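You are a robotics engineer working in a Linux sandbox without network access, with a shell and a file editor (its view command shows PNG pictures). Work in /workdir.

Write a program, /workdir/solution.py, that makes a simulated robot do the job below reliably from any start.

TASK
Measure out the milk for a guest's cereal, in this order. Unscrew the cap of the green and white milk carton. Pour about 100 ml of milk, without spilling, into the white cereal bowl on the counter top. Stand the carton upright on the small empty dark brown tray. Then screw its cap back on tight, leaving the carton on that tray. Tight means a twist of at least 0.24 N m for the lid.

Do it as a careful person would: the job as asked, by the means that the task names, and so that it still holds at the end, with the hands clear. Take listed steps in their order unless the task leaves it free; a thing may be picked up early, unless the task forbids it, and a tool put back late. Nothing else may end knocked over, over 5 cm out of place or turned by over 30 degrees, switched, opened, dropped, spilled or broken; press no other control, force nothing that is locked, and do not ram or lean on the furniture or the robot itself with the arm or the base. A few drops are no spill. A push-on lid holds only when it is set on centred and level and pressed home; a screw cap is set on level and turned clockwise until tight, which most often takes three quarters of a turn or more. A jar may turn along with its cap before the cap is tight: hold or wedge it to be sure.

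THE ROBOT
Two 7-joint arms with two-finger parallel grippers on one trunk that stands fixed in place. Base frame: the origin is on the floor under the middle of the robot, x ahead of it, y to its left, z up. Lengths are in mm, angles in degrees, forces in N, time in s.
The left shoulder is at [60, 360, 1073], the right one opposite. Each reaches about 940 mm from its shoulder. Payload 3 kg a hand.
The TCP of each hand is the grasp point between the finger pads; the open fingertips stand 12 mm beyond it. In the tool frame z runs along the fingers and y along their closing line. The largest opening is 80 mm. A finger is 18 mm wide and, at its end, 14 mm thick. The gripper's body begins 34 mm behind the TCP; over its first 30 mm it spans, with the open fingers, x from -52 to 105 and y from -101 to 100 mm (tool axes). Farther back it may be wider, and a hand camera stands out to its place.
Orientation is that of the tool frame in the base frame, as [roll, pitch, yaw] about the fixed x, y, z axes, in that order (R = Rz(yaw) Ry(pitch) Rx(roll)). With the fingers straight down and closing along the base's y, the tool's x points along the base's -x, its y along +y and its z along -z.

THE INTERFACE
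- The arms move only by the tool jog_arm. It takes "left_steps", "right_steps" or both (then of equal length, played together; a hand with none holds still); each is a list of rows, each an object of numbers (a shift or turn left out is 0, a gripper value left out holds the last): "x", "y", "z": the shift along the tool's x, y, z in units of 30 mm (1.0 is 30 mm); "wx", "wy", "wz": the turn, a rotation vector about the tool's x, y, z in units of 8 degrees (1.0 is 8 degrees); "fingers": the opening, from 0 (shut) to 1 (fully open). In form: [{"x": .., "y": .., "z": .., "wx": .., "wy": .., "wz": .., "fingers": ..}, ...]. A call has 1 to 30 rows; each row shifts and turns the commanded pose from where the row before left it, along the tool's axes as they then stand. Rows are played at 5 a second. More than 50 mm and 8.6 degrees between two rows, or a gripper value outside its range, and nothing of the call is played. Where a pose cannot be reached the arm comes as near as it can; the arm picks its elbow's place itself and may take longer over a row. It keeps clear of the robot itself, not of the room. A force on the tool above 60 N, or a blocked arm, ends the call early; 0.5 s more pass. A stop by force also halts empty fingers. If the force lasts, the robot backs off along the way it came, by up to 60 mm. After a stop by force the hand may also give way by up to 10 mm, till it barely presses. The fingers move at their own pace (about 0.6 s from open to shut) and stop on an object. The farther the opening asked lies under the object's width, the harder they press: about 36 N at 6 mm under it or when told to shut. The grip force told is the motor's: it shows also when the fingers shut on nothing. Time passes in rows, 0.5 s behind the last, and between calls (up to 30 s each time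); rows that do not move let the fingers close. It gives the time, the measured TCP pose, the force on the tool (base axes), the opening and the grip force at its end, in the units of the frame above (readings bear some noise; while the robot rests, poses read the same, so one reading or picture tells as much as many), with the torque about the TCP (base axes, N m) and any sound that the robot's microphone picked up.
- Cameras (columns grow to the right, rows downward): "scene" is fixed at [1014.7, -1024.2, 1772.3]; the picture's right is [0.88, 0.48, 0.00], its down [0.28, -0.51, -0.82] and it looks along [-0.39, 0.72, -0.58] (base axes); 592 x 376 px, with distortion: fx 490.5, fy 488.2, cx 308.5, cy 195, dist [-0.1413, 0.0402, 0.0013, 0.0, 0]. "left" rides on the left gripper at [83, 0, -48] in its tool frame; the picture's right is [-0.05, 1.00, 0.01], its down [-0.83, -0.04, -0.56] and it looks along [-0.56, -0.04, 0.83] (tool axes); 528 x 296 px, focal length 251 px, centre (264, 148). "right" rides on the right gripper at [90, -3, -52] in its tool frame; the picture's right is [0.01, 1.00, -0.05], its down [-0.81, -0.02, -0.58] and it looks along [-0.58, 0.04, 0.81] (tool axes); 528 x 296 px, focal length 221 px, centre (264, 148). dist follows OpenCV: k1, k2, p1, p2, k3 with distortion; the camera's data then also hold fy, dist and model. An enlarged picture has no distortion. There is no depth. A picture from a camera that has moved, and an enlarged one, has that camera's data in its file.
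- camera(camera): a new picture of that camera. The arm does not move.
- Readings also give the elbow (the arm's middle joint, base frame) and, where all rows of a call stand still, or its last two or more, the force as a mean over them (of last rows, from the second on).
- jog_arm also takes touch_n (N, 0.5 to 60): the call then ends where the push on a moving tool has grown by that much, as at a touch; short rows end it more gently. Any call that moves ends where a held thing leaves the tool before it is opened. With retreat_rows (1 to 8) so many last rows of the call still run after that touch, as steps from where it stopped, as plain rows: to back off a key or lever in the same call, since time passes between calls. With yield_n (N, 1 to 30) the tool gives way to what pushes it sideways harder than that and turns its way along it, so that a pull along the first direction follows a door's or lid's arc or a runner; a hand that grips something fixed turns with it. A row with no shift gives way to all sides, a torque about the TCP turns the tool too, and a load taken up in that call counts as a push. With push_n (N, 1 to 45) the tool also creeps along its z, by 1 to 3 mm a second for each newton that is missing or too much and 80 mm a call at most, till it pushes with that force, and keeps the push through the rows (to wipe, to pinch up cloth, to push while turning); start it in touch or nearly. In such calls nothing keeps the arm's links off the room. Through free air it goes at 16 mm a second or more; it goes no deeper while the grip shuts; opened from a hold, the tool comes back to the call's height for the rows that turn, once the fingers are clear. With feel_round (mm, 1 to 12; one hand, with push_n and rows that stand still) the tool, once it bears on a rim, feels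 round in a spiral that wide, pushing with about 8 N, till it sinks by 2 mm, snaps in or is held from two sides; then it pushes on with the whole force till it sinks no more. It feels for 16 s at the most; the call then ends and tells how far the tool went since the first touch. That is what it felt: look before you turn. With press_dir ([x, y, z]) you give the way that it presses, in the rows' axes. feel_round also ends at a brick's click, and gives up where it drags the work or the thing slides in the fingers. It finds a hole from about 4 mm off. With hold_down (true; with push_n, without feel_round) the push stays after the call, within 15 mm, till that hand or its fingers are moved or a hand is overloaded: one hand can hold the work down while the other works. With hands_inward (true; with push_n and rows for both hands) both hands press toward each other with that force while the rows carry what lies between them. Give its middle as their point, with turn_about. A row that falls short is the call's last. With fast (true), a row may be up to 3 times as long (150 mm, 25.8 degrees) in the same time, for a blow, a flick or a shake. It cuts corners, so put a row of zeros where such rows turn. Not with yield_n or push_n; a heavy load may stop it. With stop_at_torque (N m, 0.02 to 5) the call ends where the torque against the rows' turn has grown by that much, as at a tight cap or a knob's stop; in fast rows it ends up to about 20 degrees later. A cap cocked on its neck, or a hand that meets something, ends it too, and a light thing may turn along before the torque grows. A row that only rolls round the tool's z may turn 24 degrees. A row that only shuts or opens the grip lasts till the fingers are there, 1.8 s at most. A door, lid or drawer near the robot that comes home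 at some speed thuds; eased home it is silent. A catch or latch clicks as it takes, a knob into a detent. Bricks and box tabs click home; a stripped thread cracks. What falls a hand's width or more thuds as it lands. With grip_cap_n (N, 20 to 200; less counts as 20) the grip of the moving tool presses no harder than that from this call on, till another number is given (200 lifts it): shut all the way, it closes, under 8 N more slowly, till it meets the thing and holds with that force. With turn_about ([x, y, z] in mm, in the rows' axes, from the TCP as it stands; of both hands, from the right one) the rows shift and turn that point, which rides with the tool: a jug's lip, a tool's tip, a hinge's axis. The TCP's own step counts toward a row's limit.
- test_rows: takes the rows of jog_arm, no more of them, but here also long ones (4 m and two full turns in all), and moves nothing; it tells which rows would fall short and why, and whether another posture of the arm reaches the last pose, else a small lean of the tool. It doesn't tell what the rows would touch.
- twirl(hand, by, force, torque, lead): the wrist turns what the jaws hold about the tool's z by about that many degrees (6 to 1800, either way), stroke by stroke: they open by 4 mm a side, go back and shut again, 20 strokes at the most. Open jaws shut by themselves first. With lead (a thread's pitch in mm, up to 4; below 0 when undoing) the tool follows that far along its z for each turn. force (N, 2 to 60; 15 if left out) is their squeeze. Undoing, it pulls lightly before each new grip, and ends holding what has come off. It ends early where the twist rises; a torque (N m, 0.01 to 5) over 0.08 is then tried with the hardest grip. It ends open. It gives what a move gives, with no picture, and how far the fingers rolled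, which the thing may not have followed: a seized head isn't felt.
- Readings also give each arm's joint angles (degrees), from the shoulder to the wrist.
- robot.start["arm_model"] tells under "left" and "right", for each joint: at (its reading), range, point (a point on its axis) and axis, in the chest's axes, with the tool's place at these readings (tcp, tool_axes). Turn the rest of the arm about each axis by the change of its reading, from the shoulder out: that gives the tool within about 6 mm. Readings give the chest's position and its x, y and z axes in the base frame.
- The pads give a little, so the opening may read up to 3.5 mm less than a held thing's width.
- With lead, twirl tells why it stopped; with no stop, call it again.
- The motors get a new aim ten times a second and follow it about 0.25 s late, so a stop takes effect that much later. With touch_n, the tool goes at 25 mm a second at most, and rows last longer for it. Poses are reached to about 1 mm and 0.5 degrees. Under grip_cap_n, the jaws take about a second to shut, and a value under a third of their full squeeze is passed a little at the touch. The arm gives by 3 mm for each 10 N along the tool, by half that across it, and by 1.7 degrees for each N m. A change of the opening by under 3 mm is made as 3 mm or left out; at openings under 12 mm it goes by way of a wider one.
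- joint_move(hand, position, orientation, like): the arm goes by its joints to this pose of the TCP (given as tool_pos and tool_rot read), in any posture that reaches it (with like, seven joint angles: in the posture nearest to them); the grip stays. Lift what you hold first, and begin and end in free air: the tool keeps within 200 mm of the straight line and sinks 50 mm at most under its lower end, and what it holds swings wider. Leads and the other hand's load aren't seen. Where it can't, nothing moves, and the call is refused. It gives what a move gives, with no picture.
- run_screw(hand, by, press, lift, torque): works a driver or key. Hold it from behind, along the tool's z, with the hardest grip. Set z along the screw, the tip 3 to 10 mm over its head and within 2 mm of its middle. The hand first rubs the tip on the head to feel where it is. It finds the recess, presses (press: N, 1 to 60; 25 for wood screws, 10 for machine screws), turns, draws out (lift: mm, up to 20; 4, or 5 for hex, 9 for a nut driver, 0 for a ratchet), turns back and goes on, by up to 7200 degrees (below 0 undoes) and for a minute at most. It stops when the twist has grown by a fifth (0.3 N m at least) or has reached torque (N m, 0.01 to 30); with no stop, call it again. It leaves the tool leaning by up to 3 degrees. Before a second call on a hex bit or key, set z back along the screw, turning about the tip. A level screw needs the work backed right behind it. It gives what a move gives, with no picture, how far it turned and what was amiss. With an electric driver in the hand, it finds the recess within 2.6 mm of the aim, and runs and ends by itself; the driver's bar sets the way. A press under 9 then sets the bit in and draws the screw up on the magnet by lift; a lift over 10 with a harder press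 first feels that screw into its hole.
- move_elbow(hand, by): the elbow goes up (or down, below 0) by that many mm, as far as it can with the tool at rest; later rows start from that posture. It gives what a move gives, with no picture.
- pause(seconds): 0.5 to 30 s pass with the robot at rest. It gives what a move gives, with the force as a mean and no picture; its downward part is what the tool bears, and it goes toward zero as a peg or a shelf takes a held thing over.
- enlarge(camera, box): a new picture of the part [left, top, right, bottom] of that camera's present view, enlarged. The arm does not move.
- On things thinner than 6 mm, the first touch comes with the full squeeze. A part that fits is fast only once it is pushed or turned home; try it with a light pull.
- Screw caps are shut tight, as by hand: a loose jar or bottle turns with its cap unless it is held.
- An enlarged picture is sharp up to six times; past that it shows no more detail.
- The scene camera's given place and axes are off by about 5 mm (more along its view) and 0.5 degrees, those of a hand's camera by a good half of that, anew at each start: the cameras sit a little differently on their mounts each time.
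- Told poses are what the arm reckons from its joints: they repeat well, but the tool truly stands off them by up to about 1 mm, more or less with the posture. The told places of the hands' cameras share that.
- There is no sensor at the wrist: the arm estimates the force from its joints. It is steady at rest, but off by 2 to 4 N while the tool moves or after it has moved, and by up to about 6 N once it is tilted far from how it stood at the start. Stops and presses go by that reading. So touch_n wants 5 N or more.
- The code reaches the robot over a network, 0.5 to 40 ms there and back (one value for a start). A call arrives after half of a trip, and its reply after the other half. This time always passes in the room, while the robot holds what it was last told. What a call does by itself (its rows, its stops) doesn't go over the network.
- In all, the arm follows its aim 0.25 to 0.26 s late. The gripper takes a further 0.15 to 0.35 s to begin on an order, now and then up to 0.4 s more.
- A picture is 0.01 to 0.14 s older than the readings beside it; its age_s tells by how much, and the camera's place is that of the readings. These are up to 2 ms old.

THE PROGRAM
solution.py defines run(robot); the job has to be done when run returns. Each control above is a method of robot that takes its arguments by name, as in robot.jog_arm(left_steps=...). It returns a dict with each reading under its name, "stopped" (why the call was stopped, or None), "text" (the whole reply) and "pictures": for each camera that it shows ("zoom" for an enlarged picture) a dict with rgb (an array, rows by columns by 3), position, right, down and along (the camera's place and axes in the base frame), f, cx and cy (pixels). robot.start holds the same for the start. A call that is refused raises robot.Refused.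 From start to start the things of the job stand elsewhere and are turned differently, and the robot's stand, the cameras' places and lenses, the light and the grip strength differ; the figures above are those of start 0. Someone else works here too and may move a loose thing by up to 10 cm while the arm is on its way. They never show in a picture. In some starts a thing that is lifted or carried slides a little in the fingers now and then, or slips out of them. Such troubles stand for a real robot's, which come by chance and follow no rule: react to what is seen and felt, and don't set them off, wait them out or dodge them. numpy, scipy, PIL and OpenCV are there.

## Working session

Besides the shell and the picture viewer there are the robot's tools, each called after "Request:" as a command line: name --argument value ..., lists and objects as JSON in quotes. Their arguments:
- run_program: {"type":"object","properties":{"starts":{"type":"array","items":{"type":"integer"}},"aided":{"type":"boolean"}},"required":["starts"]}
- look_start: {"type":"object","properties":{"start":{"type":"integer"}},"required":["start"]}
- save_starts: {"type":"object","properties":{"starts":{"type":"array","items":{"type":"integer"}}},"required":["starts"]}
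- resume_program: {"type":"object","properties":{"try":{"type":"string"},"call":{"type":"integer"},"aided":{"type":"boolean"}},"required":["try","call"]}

Start 0 reads:
time: 0.0
left_tool_pos: [477.8, 85.7, 1348.8]
left_tool_rot: [180.0, 0.0, -179.9]
left_ft_force: [0.0, 0.0, 0.0]
left_wrist_torque: [0.0, 0.0, 0.0]
left_finger_gap: 79.9
left_grasp_force: 0.1
left_joint angles: [25.8, -5.3, 6.9, 83.2, 0.6, 102.0, 32.9]
left_elbow: [103.1, 328.1, 1395.0]
right_tool_pos: [449.3, -340.4, 1321.8]
right_tool_rot: [180.0, 0.0, 180.0]
right_ft_force: [0.0, 0.0, 0.0]
right_wrist_torque: [0.0, 0.0, 0.0]
right_finger_gap: 79.9
right_grasp_force: 0.0
right_joint angles: [2.6, -26.5, 0.2, 108.3, 0.1, 98.2, 2.7]
right_elbow: [-6.9, -362.8, 1393.1]
chest position: [0.1, 0.0, 1073.1]
chest axes: [[1.0, 0.0004, 0.0], [-0.0004, 1.0, 0.0], [0.0, 0.0, 1.0]]
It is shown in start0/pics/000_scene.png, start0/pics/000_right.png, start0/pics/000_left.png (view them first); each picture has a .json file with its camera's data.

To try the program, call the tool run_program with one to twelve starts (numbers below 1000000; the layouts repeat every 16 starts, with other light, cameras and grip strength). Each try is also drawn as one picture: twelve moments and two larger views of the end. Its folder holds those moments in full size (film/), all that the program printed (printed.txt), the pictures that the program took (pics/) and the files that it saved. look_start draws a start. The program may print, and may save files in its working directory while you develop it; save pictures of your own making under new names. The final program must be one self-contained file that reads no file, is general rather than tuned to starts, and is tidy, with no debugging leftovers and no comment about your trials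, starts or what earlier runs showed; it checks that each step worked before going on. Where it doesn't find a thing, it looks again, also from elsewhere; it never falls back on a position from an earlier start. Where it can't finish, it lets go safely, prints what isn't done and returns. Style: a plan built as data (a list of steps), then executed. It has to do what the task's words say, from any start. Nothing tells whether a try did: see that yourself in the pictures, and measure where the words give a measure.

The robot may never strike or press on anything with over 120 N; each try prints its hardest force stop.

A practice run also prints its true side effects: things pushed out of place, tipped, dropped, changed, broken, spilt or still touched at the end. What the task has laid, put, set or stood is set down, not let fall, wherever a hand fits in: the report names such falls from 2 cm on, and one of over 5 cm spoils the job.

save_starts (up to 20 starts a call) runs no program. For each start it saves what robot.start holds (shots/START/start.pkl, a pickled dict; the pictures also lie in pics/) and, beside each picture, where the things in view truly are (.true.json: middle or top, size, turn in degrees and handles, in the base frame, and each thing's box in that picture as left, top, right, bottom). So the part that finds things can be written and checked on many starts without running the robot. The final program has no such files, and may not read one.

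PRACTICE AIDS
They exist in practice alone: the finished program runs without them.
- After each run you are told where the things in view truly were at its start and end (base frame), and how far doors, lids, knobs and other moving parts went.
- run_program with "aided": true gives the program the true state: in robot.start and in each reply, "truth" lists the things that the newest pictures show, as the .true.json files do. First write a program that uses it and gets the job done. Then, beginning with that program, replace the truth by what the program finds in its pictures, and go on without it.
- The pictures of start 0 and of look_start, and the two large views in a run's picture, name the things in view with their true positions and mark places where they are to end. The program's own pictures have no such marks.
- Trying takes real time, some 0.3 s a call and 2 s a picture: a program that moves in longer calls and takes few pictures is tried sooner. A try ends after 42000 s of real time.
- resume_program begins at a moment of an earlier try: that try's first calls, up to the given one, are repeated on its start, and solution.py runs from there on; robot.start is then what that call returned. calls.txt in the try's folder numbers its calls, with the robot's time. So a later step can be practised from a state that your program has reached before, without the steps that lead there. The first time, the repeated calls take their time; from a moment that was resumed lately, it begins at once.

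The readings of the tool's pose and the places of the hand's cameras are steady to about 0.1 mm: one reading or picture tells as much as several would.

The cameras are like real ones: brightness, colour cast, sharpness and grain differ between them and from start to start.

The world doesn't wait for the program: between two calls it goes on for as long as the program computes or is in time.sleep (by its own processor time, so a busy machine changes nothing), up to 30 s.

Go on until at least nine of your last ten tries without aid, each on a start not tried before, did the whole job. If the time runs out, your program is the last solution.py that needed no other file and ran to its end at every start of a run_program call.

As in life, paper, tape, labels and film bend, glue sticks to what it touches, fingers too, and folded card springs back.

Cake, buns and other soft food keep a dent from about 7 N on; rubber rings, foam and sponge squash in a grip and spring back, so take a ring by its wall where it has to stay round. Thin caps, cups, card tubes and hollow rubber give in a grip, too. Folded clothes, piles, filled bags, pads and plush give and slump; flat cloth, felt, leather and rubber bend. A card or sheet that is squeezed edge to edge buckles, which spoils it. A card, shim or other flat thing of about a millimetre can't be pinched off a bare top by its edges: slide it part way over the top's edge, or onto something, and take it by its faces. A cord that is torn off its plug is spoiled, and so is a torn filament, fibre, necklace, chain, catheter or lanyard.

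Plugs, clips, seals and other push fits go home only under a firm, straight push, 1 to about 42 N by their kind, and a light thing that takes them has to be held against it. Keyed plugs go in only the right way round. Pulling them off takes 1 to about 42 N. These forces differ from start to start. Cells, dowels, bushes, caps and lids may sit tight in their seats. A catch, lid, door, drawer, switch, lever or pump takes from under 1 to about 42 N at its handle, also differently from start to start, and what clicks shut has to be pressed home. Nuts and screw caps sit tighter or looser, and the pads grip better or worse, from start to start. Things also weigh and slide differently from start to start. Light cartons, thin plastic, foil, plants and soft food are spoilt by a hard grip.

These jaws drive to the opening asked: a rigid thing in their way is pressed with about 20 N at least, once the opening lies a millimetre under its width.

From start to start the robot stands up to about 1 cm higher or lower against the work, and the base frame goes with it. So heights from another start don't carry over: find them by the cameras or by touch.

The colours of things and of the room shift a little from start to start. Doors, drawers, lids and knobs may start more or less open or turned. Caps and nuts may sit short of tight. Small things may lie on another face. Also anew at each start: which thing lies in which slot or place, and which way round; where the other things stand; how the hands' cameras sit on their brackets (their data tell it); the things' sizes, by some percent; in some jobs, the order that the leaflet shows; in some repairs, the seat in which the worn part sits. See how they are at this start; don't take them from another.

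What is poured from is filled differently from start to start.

```bash
cd /workdir; ls -laR . | head -50; cat start0/pics/*.json; nproc; free -g; python3 -c "import cv2, scipy, numpy; print(cv2.__version__, scipy.__version__, numpy.__version__)"; pip list 2>/dev/null
```

```text
.:
total 16
drwxr-xr-x  4 agent agent 4096 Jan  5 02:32 .
drwxr-xr-x 22 root  root  4096 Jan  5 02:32 ..
drwxr-xr-x  2 agent agent 4096 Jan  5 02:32 pics
drwxr-xr-x  3 agent agent 4096 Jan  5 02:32 start0

./pics:
total 8
drwxr-xr-x 2 agent agent 4096 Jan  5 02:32 .
drwxr-xr-x 4 agent agent 4096 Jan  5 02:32 ..

./start0:
total 12
drwxr-xr-x 3 agent agent 4096 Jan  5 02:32 .
drwxr-xr-x 4 agent agent 4096 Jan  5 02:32 ..
drwxr-xr-x 2 agent agent 4096 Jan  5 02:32 pics

./start0/pics:
total 828
drwxr-xr-x 2 agent agent   4096 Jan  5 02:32 .
drwxr-xr-x 3 agent agent   4096 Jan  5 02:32 ..
-rw-r--r-- 1 agent agent    195 Jan  1  1970 000_left.json
-rw-r--r-- 1 agent agent 230522 Jan  1  1970 000_left.png
-rw-r--r-- 1 agent agent    197 Jan  1  1970 000_right.json
-rw-r--r-- 1 agent agent 233573 Jan  1  1970 000_right.png
-rw-r--r-- 1 agent agent    272 Jan  1  1970 000_scene.json
-rw-r--r-- 1 agent agent 356188 Jan  1  1970 000_scene.png
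{"position": [394.6, 84.1, 1396.6], "right": [0.0494, 0.9987, -0.0126], "down": [0.8271, -0.0339, 0.561], "along": [0.5598, -0.038, -0.8277], "f": 250.7, "cx": 264.0, "cy": 148.0, "age_s": 0.042}{"position": [359.1, -344.3, 1374.1], "right": [-0.0116, 0.9988, 0.0475], "down": [0.8149, -0.018, 0.5795], "along": [0.5796, 0.0455, -0.8136], "f": 220.7, "cx": 264.0, "cy": 148.0, "age_s": 0.051}{"position": [1014.7, -1024.2, 1772.3], "right": [0.8782, 0.4783, 0.0], "down": [0.2756, -0.5059, -0.8174], "along": [-0.391, 0.7178, -0.5761], "f": 490.5, "cx": 308.5, "cy": 195.0, "fy": 488.2, "dist": [-0.1413, 0.0402, 0.0013, 0.0, 0], "model": "radial", "age_s": 0.069}2
               total        used        free      shared  buff/cache   available
Mem:               3           0           3           0           0           3
Swap:              0           0           0
4.12.0 1.16.1 2.3.5
```

View /workdir/start0/pics/000_scene.png

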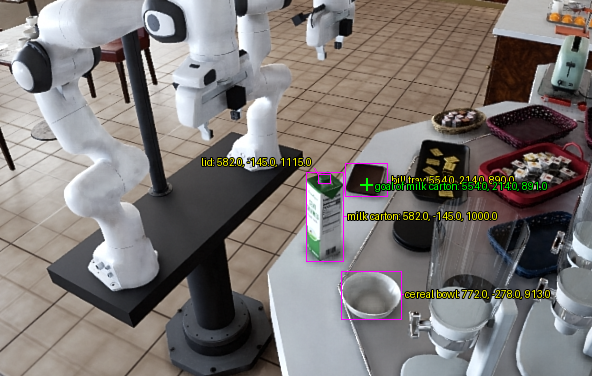

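View /workdir/start0/pics/000_right.png

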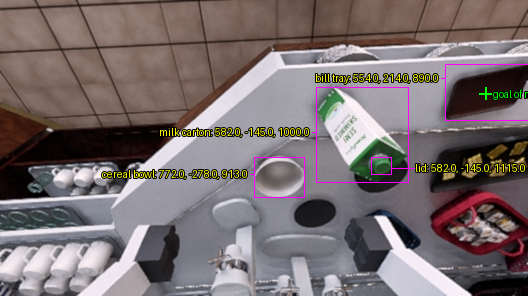

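View /workdir/start0/pics/000_left.png

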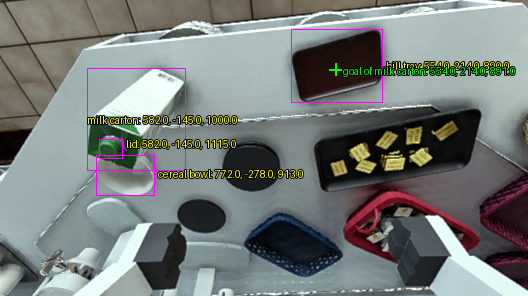

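Request:
save_starts --starts '[0,1,2,3,4,5,6,7,8,9,10,11,12,13,14,15,16,17,18,19]'

```text
shots/0: start.pkl, pics/000_scene.true.json, pics/000_right.true.json, pics/000_left.true.json
shots/1: start.pkl, pics/000_scene.true.json, pics/000_right.true.json, pics/000_left.true.json
shots/2: start.pkl, pics/000_scene.true.json, pics/000_right.true.json, pics/000_left.true.json
shots/3: start.pkl, pics/000_scene.true.json, pics/000_right.true.json, pics/000_left.true.json
shots/4: start.pkl, pics/000_scene.true.json, pics/000_right.true.json, pics/000_left.true.json
shots/5: start.pkl, pics/000_scene.true.json, pics/000_right.true.json, pics/000_left.true.json
shots/6: start.pkl, pics/000_scene.true.json, pics/000_right.true.json, pics/000_left.true.json
shots/7: start.pkl, pics/000_scene.true.json, pics/000_right.true.json, pics/000_left.true.json
shots/8: start.pkl, pics/000_scene.true.json, pics/000_right.true.json, pics/000_left.true.json
shots/9: start.pkl, pics/000_scene.true.json, pics/000_right.true.json, pics/000_left.true.json
shots/10: start.pkl, pics/000_scene.true.json, pics/000_right.true.json, pics/000_left.true.json
shots/11: start.pkl, pics/000_scene.true.json, pics/000_right.true.json, pics/000_left.true.json
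shots/12: start.pkl, pics/000_scene.true.json, pics/000_right.true.json, pics/000_left.true.json
shots/13: start.pkl, pics/000_scene.true.json, pics/000_right.true.json, pics/000_left.true.json
shots/14: start.pkl, pics/000_scene.true.json, pics/000_right.true.json, pics/000_left.true.json
shots/15: start.pkl, pics/000_scene.true.json, pics/000_right.true.json, pics/000_left.true.json
shots/16: start.pkl, pics/000_scene.true.json, pics/000_right.true.json, pics/000_left.true.json
shots/17: start.pkl, pics/000_scene.true.json, pics/000_right.true.json, pics/000_left.true.json
shots/18: start.pkl, pics/000_scene.true.json, pics/000_right.true.json, pics/000_left.true.json
shots/19: start.pkl, pics/000_scene.true.json, pics/000_right.true.json, pics/000_left.true.json
```

```bash
cd /workdir; ls shots/0 shots/0/pics; for f in shots/0/pics/*.true.json; do echo $f; cat $f; echo; done; python3 -c "
import pickle
d=pickle.load(open('shots/0/start.pkl','rb'))
for k,v in d.items():
    if k=='pictures':
        for c,p in v.items(): print(c,{a:(b if a!='rgb' else b.shape) for a,b in p.items()})
    else: print(k,repr(v))
"
```

```text
shots/0:
pics
start.pkl

shots/0/pics:
000_left.json
000_left.png
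000_left.true.json
000_right.json
000_right.png
000_right.true.json
000_scene.json
000_scene.png
000_scene.true.json
shots/0/pics/000_left.true.json
{"time_s": 0.0, "things": [{"name": "milk carton", "centre": [582.0, -145.0, 1000.0], "size": [69.0, 69.0, 233.0], "yaw": -30.0, "tilt": 0, "foot_top_z": [884.0, 1117.0], "box": [87, 68, 185, 170]}, {"name": "cereal bowl", "centre": [772.0, -278.0, 913.0], "size": [136.0, 129.0, 55.0], "yaw": 79.0, "tilt": 0, "foot_top_z": [886.0, 941.0], "box": [96, 155, 154, 195]}, {"name": "bill tray", "centre": [554.0, 214.0, 890.0], "size": [170.0, 110.0, 12.0], "yaw": -77.0, "tilt": 0, "foot_top_z": [884.0, 896.0], "box": [291, 29, 382, 102]}, {"name": "lid", "centre": [582.0, -145.0, 1115.0], "size": [27.0, 27.0, 11.0], "yaw": -30.0, "tilt": 0, "foot_top_z": [1109.0, 1120.0], "box": [99, 139, 122, 158]}]}
shots/0/pics/000_right.true.json
{"time_s": 0.0, "things": [{"name": "milk carton", "centre": [582.0, -145.0, 1000.0], "size": [69.0, 69.0, 233.0], "yaw": -30.0, "tilt": 0, "foot_top_z": [884.0, 1117.0], "box": [316, 87, 408, 182]}, {"name": "cereal bowl", "centre": [772.0, -278.0, 913.0], "size": [136.0, 129.0, 55.0], "yaw": 79.0, "tilt": 0, "foot_top_z": [886.0, 941.0], "box": [254, 157, 304, 197]}, {"name": "bill tray", "centre": [554.0, 214.0, 890.0], "size": [170.0, 110.0, 12.0], "yaw": -77.0, "tilt": 0, "foot_top_z": [884.0, 896.0], "box": [445, 64, 528, 120]}, {"name": "lid", "centre": [582.0, -145.0, 1115.0], "size": [27.0, 27.0, 11.0], "yaw": -30.0, "tilt": 0, "foot_top_z": [1109.0, 1120.0], "box": [371, 157, 391, 174]}]}
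shots/0/pics/000_scene.true.json
{"time_s": 0.0, "things": [{"name": "milk carton", "centre": [582.0, -145.0, 1000.0], "size": [69.0, 69.0, 233.0], "yaw": -30.0, "tilt": 0, "foot_top_z": [884.0, 1117.0], "box": [306, 172, 343, 261]}, {"name": "cereal bowl", "centre": [772.0, -278.0, 913.0], "size": [136.0, 129.0, 55.0], "yaw": 79.0, "tilt": 0, "foot_top_z": [886.0, 941.0], "box": [341, 271, 401, 319]}, {"name": "bill tray", "centre": [554.0, 214.0, 890.0], "size": [170.0, 110.0, 12.0], "yaw": -77.0, "tilt": 0, "foot_top_z": [884.0, 896.0], "box": [345, 163, 387, 196]}, {"name": "lid", "centre": [582.0, -145.0, 1115.0], "size": [27.0, 27.0, 11.0], "yaw": -30.0, "tilt": 0, "foot_top_z": [1109.0, 1120.0], "box": [318, 174, 330, 183]}]}
stopped None
text 'time: 0.0\nleft_tool_pos: [477.8, 85.7, 1348.8]\nleft_tool_rot: [180.0, 0.0, -179.9]\nleft_ft_force: [0.0, 0.0, 0.0]\nleft_wrist_torque: [0.0, 0.0, 0.0]\nleft_finger_gap: 79.9\nleft_grasp_force: 0.1\nleft_joint angles: [25.8, -5.3, 6.9, 83.2, 0.6, 102.0, 32.9]\nleft_elbow: [103.1, 328.1, 1395.0]\nright_tool_pos: [449.3, -340.4, 1321.8]\nright_tool_rot: [180.0, 0.0, 180.0]\nright_ft_force: [0.0, 0.0, 0.0]\nright_wrist_torque: [0.0, 0.0, 0.0]\nright_finger_gap: 79.9\nright_grasp_force: 0.0\nright_joint angles: [2.6, -26.5, 0.2, 108.3, 0.1, 98.2, 2.7]\nright_elbow: [-6.9, -362.8, 1393.1]\nchest position: [0.1, 0.0, 1073.1]\nchest axes: [[1.0, 0.0004, 0.0], [-0.0004, 1.0, 0.0], [0.0, 0.0, 1.0]]'
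time 0.0
left_tool_pos [477.8, 85.7, 1348.8]
left_tool_rot [180.0, 0.0, -179.9]
left_ft_force [0.0, 0.0, 0.0]
left_wrist_torque [0.0, 0.0, 0.0]
left_finger_gap 79.9
left_grasp_force 0.1
left_joint angles [25.8, -5.3, 6.9, 83.2, 0.6, 102.0, 32.9]
left_elbow [103.1, 328.1, 1395.0]
right_tool_pos [449.3, -340.4, 1321.8]
right_tool_rot [180.0, 0.0, 180.0]
right_ft_force [0.0, 0.0, 0.0]
right_wrist_torque [0.0, 0.0, 0.0]
right_finger_gap 79.9
right_grasp_force 0.0
right_joint angles [2.6, -26.5, 0.2, 108.3, 0.1, 98.2, 2.7]
right_elbow [-6.9, -362.8, 1393.1]
chest position [0.1, 0.0, 1073.1]
chest axes [[1.0, 0.0004, 0.0], [-0.0004, 1.0, 0.0], [0.0, 0.0, 1.0]]
scene {'position': array([ 1014.7, -1024.2,  1772.3]), 'right': array([0.8782, 0.4783, 0.    ]), 'down': array([ 0.2756, -0.5059, -0.8174]), 'along': array([-0.391 ,  0.7178, -0.5761]), 'f': 490.5, 'cx': 308.5, 'cy': 195.0, 'fy': 488.2, 'dist': array([-0.1413,  0.0402,  0.0013,  0.    ,  0.    ]), 'model': 'radial', 'age_s': 0.069, 'rgb': (376, 592, 3)}
right {'position': array([ 359.1, -344.3, 1374.1]), 'right': array([-0.0116,  0.9988,  0.0475]), 'down': array([ 0.8149, -0.018 ,  0.5795]), 'along': array([ 0.5796,  0.0455, -0.8136]), 'f': 220.7, 'cx': 264.0, 'cy': 148.0, 'age_s': 0.051, 'rgb': (296, 528, 3)}
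left {'position': array([ 394.6,   84.1, 1396.6]), 'right': array([ 0.0494,  0.9987, -0.0126]), 'down': array([ 0.8271, -0.0339,  0.561 ]), 'along': array([ 0.5598, -0.038 , -0.8277]), 'f': 250.7, 'cx': 264.0, 'cy': 148.0, 'age_s': 0.042, 'rgb': (296, 528, 3)}
arm_model {'left': {'at': [25.77, -5.26, 6.94, 83.22, 0.65, 101.99, 32.86], 'range': [[-164.0, 164.0], [-99.0, 99.0], [-164.0, 164.0], [6.0, 174.0], [-164.0, 164.0], [-33.0, 179.0], [-209.0, 119.0]], 'point': [[60.0, 360.0, 0.0], [60.0, 360.0, 0.0], [33.9, 372.6, 314.7], [103.0, 328.2, 322.2], [403.7, 133.1, 482.7], [403.7, 133.1, 482.7], [477.7, 85.3, 375.7]], 'axis': [[0.0, 0.0, -1.0], [0.4348, 0.9005, 0.0], [0.0825, -0.0399, -0.9958], [0.5401, 0.8416, 0.0111], [-0.822, 0.5302, -0.208], [0.5421, 0.8403, 0.0], [-0.0002, 0.0001, 1.0]], 'slides': [False, False, False, False, False, False, False], 'tcp': [477.7, 85.3, 275.7], 'tool_axes': [[-1.0, -0.0005, -0.0002], [-0.0005, 1.0, -0.0001], [0.0002, -0.0001, -1.0]]}, 'right': {'at': [2.59, -26.49, 0.17, 108.3, 0.07, 98.16, 2.73], 'range': [[-164.0, 164.0], [-99.0, 99.0], [-164.0, 164.0], [6.0, 174.0], [-164.0, 164.0], [-33.0, 179.0], [-209.0, 119.0]], 'point': [[60.0, -360.0, 0.0], [60.0, -360.0, 0.0], [-80.8, -366.4, 282.8], [-7.0, -362.8, 319.6], [360.9, -344.9, 455.9], [360.9, -344.9, 455.9], [448.8, -340.7, 349.0]], 'axis': [[0.0, 0.0, 1.0], [-0.0452, 0.999, 0.0], [-0.4455, -0.0202, 0.895], [-0.0479, 0.9989, -0.0014], [0.9887, 0.0476, 0.1423], [-0.0481, 0.9988, -0.0001], [0.0004, -0.0001, -1.0]], 'slides': [False, False, False, False, False, False, False], 'tcp': [448.9, -340.7, 249.0], 'tool_axes': [[-1.0, -0.0004, -0.0004], [-0.0004, 1.0, -0.0001], [0.0004, -0.0001, -1.0]]}}
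```

```bash
cd /workdir; cat > truths.py <<'E'
import json,pickle,sys,glob
def truth(s):
    t={}
    for c in ['scene','left','right']:
        for th in json.load(open(f'shots/{s}/pics/000_{c}.true.json'))['things']:
            t.setdefault(th['name'],th)
    return t
def start(s): return pickle.load(open(f'shots/{s}/start.pkl','rb'))
if __name__=='__main__':
  for s in sorted(int(p.split('/')[1]) for p in glob.glob('shots/*')):
    t=truth(s); d=start(s)
    print(s,d['left_tool_pos'],d['right_tool_pos'],d['left_tool_rot'],d['chest position'],d['pictures']['scene']['position'],d['pictures']['left']['f'],d['pictures']['right']['f'])
    for k,v in t.items(): print('    ',k,v['centre'],v['size'],v['yaw'],v['tilt'],v['foot_top_z'])
E
python3 truths.py
python3 -c "
from PIL import Image
for cam,w,h in [('scene',592,376),('left',528,296),('right',528,296)]:
  for k in range(2):
    im=Image.new('RGB',(w*3,h*3))
    for i in range(9):
        im.paste(Image.open(f'shots/{k*9+i}/pics/000_{cam}.png'),((i%3)*w,(i//3)*h))
    im.save(f'pics/m_{cam}{k}.png')
"
```

```text
0 [477.8, 85.7, 1348.8] [449.3, -340.4, 1321.8] [180.0, 0.0, -179.9] [0.1, 0.0, 1073.1] [ 1014.7 -1024.2  1772.3] 250.7 220.7
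     milk carton [582.0, -145.0, 1000.0] [69.0, 69.0, 233.0] -30.0 0 [884.0, 1117.0]
     cereal bowl [772.0, -278.0, 913.0] [136.0, 129.0, 55.0] 79.0 0 [886.0, 941.0]
     bill tray [554.0, 214.0, 890.0] [170.0, 110.0, 12.0] -77.0 0 [884.0, 896.0]
     lid [582.0, -145.0, 1115.0] [27.0, 27.0, 11.0] -30.0 0 [1109.0, 1120.0]
1 [611.7, 228.5, 1255.5] [559.8, -330.4, 1264.8] [-180.0, 0.0, -179.9] [-0.0, -0.1, 1073.0] [1003.9  287.3 1747.1] 214.7 225.3
     milk carton [578.0, -55.0, 1004.0] [69.0, 69.0, 233.0] 88.0 0 [887.0, 1120.0]
     cereal bowl [740.0, -105.0, 917.0] [136.0, 129.0, 55.0] -180.0 0 [889.0, 944.0]
     bill tray [639.0, 157.0, 893.0] [170.0, 110.0, 12.0] -99.0 0 [887.0, 899.0]
     lid [578.0, -55.0, 1118.0] [27.0, 27.0, 11.0] 88.0 0 [1113.0, 1124.0]
     butter portion [782.0, 282.0, 899.0] [37.0, 28.0, 12.0] 27.0 0 [893.0, 905.0]
     butter tray [837.0, 256.0, 903.0] [360.0, 170.0, 28.0] -61.0 0 [889.0, 917.0]Traceback (most recent call last):
  File "/workdir/truths.py", line 13, in <module>
    for k,v in t.items(): print('    ',k,v['centre'],v['size'],v['yaw'],v['tilt'],v['foot_top_z'])
                                                     ~^^^^^^^^
KeyError: 'size'
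```

View /workdir/pics/m_scene0.png

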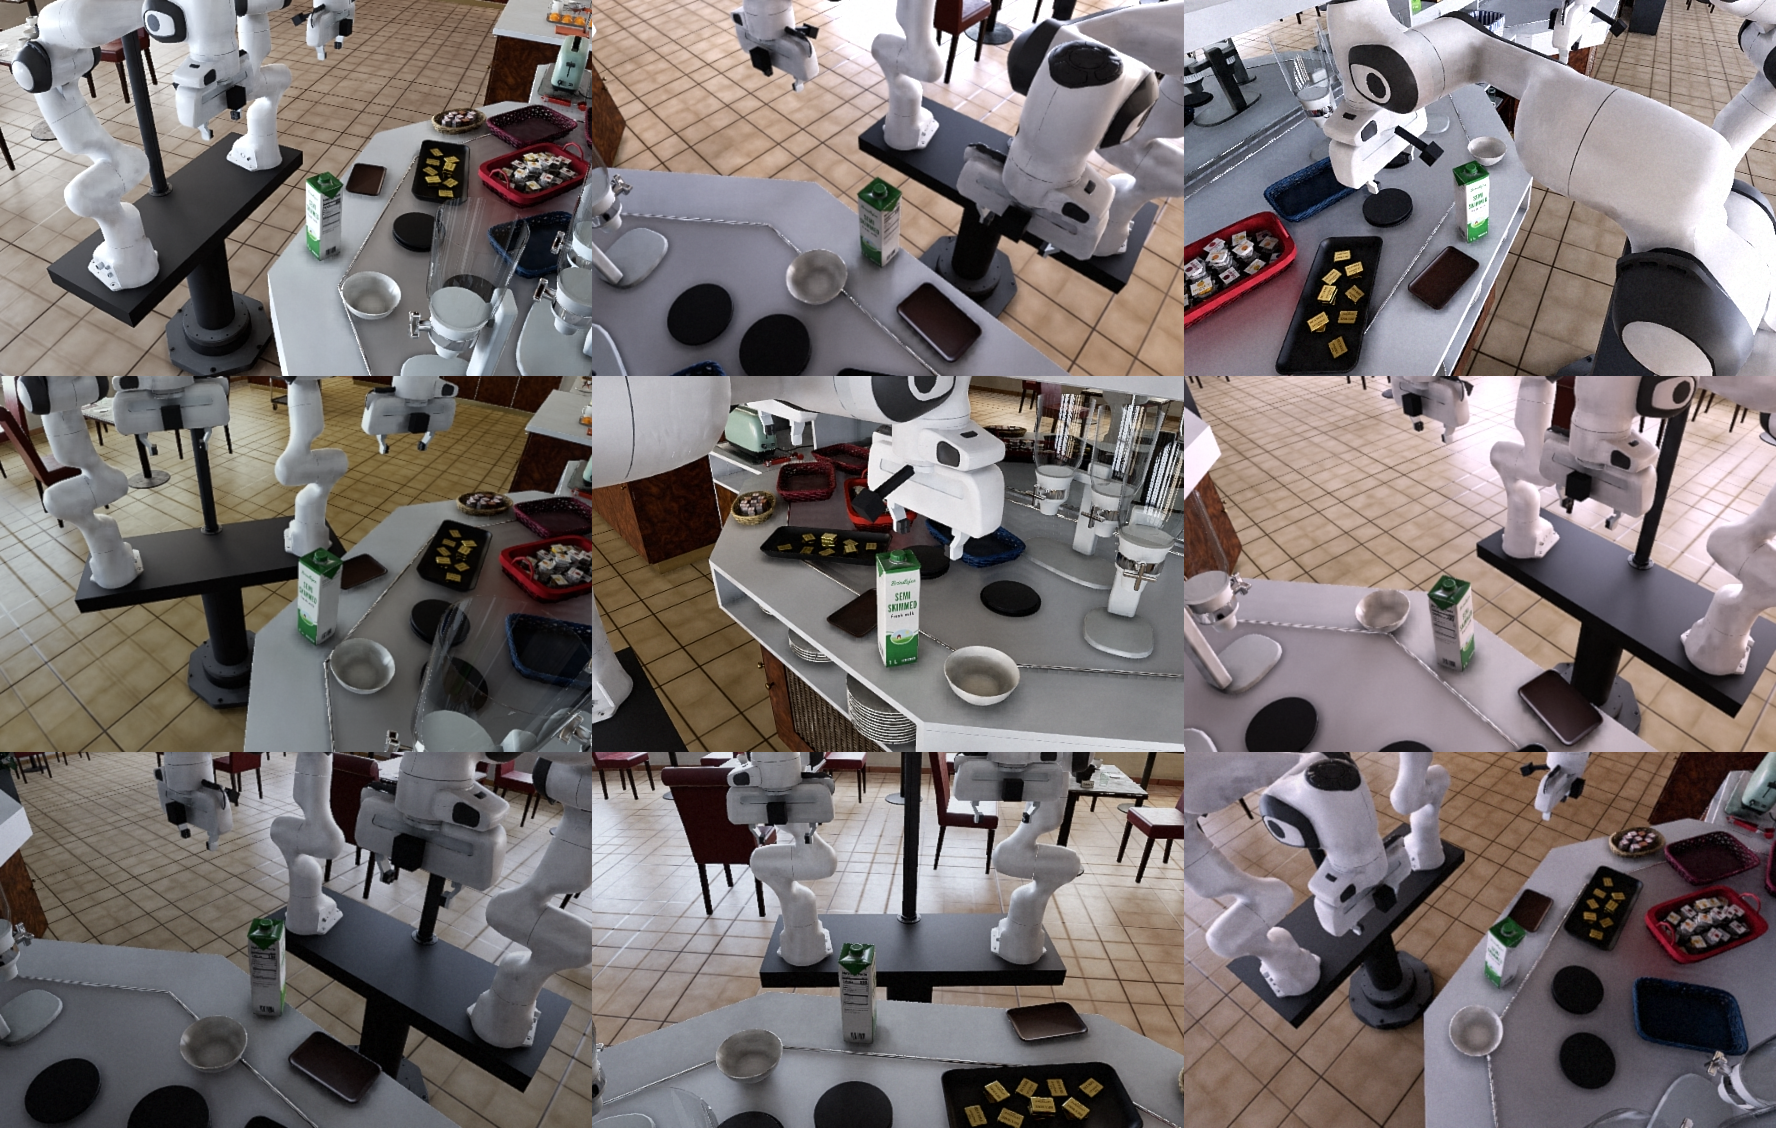

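```bash
cd /workdir; cat > truths.py <<'E'
import json,pickle,sys,glob
def truth(s):
    t={}
    for c in ['scene','left','right']:
        for th in json.load(open(f'shots/{s}/pics/000_{c}.true.json'))['things']:
            t.setdefault(th['name'],th)
    return t
def start(s): return pickle.load(open(f'shots/{s}/start.pkl','rb'))
if __name__=='__main__':
  for s in sorted(int(p.split('/')[1]) for p in glob.glob('shots/*')):
    t=truth(s); d=start(s)
    f=lambda v:[int(x) for x in v]
    print(s,'L',f(d['left_tool_pos']),'R',f(d['right_tool_pos']),d['pictures']['left']['f'],d['pictures']['right']['f'])
    print('    ',' | '.join(f"{k[:4]} {f(t[k]['centre'])} {f(t[k]['size'])} {int(t[k]['yaw'])} z{int(t[k]['foot_top_z'][0])}" for k in ['milk carton','cereal bowl','bill tray'] if k in t))
E
python3 truths.py; python3 -c "
from truths import *
seen=set()
for s in range(20):
  for k,v in truth(s).items():
    if k not in seen: print(s,v); seen.add(k)
"
```

```text
0 L [477, 85, 1348] R [449, -340, 1321] 250.7 220.7
     milk [582, -145, 1000] [69, 69, 233] -30 z884 | cere [772, -278, 913] [136, 129, 55] 79 z886 | bill [554, 214, 890] [170, 110, 12] -77 z884
1 L [611, 228, 1255] R [559, -330, 1264] 214.7 225.3
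     milk [578, -55, 1004] [69, 69, 233] 88 z887 | cere [740, -105, 917] [136, 129, 55] -180 z889 | bill [639, 157, 893] [170, 110, 12] -99 z887
2 L [627, 240, 1257] R [444, -196, 1357] 201.2 241.6
     milk [588, 21, 1003] [69, 69, 233] -121 z887 | cere [699, -298, 915] [136, 129, 55] -99 z885 | bill [577, 190, 893] [170, 110, 12] -99 z887
3 L [482, 437, 1286] R [483, -38, 1327] 219.4 220.6
     milk [610, 212, 1002] [69, 69, 233] -154 z885 | cere [765, 263, 915] [136, 129, 55] 108 z887 | bill [418, 393, 891] [170, 110, 12] 105 z885
4 L [471, 113, 1303] R [461, -268, 1243] 225.6 247.4
     milk [569, -93, 989] [69, 69, 233] -26 z873 | cere [613, -272, 900] [136, 129, 55] -101 z873 | bill [607, 57, 880] [170, 110, 12] -170 z873
5 L [466, 135, 1291] R [506, -228, 1343] 234.7 213.5
     milk [628, -59, 989] [69, 69, 233] 22 z872 | cere [681, -272, 900] [136, 129, 55] 126 z872 | bill [563, 199, 878] [170, 110, 12] 81 z872
6 L [503, 248, 1308] R [544, -217, 1255] 234.7 215.2
     milk [518, -52, 994] [69, 69, 233] 36 z877 | cere [701, -19, 907] [136, 129, 55] 179 z879 | bill [549, 172, 883] [170, 110, 12] 95 z877
7 L [466, 137, 1351] R [473, -289, 1313] 219.3 217.5
     milk [579, -151, 1003] [69, 69, 233] -6 z887 | cere [693, -372, 917] [136, 129, 55] -30 z889 | bill [558, 281, 893] [170, 110, 12] 99 z887
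8 L [596, 268, 1265] R [464, -249, 1265] 230.9 238.2
     milk [650, -29, 996] [69, 69, 233] 164 z879 | cere [697, -225, 908] [136, 129, 55] -129 z878 | bill [606, 236, 885] [170, 110, 12] 94 z879
9 L [595, 204, 1272] R [438, -208, 1346] 237.9 237.7
     milk [727, -88, 994] [69, 69, 233] -93 z876 | cere [780, -283, 906] [136, 129, 55] -119 z879 | bill [636, 68, 883] [170, 110, 12] -101 z877
10 L [477, 201, 1272] R [478, -199, 1333] 212.8 227.3
     milk [522, -121, 1006] [69, 69, 233] -96 z890 | cere [773, -134, 919] [136, 129, 55] -70 z892 | bill [537, 229, 896] [170, 110, 12] -86 z890
11 L [448, 184, 1330] R [624, -240, 1275] 229.1 232.5
     milk [629, -30, 994] [69, 69, 233] -150 z878 | cere [757, -357, 906] [136, 129, 55] -42 z876 | bill [571, 247, 884] [170, 110, 12] -95 z878
12 L [471, 112, 1268] R [450, -285, 1251] 223.9 229.4
     milk [551, -54, 998] [69, 69, 233] -144 z881 | cere [712, -358, 911] [136, 129, 55] 174 z879 | bill [597, 207, 887] [170, 110, 12] 87 z881
13 L [468, 126, 1355] R [520, -358, 1299] 212.0 248.0
     milk [572, -123, 1000] [69, 69, 233] -60 z883 | cere [624, -423, 911] [136, 129, 55] 49 z883 | bill [580, 108, 889] [170, 110, 12] -101 z883
14 L [496, 152, 1306] R [510, -244, 1298] 206.6 219.5
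     milk [586, -74, 999] [69, 69, 233] 22 z883 | cere [679, -300, 912] [136, 129, 55] -163 z885 | bill [591, 99, 889] [170, 110, 12] -100 z883
15 L [520, 224, 1271] R [463, -291, 1332] 238.5 252.6
     milk [569, -48, 987] [69, 69, 233] 44 z871 | cere [640, -233, 899] [136, 129, 55] 25 z869 | bill [598, 138, 877] [170, 110, 12] -101 z871
16 L [582, 197, 1317] R [452, -318, 1350] 248.2 204.4
     milk [582, -146, 1000] [69, 69, 233] -30 z884 | cere [772, -278, 913] [136, 129, 55] 79 z886 | bill [554, 214, 890] [170, 110, 12] -77 z884
17 L [563, 219, 1256] R [583, -337, 1317] 209.8 241.8
     milk [578, -55, 1004] [69, 69, 233] 88 z887 | cere [740, -105, 917] [136, 129, 55] -180 z889 | bill [639, 157, 893] [170, 110, 12] -99 z887
18 L [594, 289, 1252] R [509, -236, 1283] 203.6 222.4
     milk [588, 21, 1003] [69, 69, 233] -121 z887 | cere [699, -299, 915] [136, 129, 55] -99 z885 | bill [577, 190, 893] [170, 110, 12] -99 z887
19 L [410, 485, 1333] R [409, 23, 1327] 217.2 243.0
     milk [610, 212, 1002] [69, 69, 233] -154 z885 | cere [765, 263, 915] [136, 129, 55] 108 z887 | bill [418, 393, 891] [170, 110, 12] 105 z885
0 {'name': 'milk carton', 'centre': [582.0, -145.0, 1000.0], 'size': [69.0, 69.0, 233.0], 'yaw': -30.0, 'tilt': 0, 'foot_top_z': [884.0, 1117.0], 'box': [306, 172, 343, 261]}
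0 {'name': 'cereal bowl', 'centre': [772.0, -278.0, 913.0], 'size': [136.0, 129.0, 55.0], 'yaw': 79.0, 'tilt': 0, 'foot_top_z': [886.0, 941.0], 'box': [341, 271, 401, 319]}
0 {'name': 'bill tray', 'centre': [554.0, 214.0, 890.0], 'size': [170.0, 110.0, 12.0], 'yaw': -77.0, 'tilt': 0, 'foot_top_z': [884.0, 896.0], 'box': [345, 163, 387, 196]}
0 {'name': 'lid', 'centre': [582.0, -145.0, 1115.0], 'size': [27.0, 27.0, 11.0], 'yaw': -30.0, 'tilt': 0, 'foot_top_z': [1109.0, 1120.0], 'box': [318, 174, 330, 183]}
1 {'name': 'butter portion', 'centre': [782.0, 282.0, 899.0], 'size': [37.0, 28.0, 12.0], 'yaw': 27.0, 'tilt': 0, 'foot_top_z': [893.0, 905.0]}
1 {'name': 'butter tray', 'centre': [837.0, 256.0, 903.0], 'size': [360.0, 170.0, 28.0], 'yaw': -61.0, 'tilt': 0, 'foot_top_z': [889.0, 917.0], 'box': [239, 366, 422, 395]}
1 {'name': 'single dispenser knob', 'centre': [908.0, -544.0, 1079.0], 'handles': [[903.0, -546.0, 1079.0]], 'moves': 'turns', 'axis': [0.96, 0.27, 0.0], 'pivot': [930.0, -538.0, 1079.0], 'now': -0.0, 'shut_open': [0.0, 360.0], 'box': [18, 174, 41, 197]}
3 {'name': 'hopper lid', 'centre': [675.0, 512.0, 911.0], 'size': [146.0, 146.0, 16.0], 'yaw': -95.0, 'tilt': 0, 'foot_top_z': [903.0, 919.0], 'box': [409, 223, 471, 268]}
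11 {'name': 'single cereal hopper', 'centre': [989.0, -406.0, 1215.0], 'size': [140.0, 140.0, 190.0], 'yaw': -68.0, 'tilt': 0, 'foot_top_z': [1120.0, 1310.0], 'box': [64, 24, 134, 103]}
```

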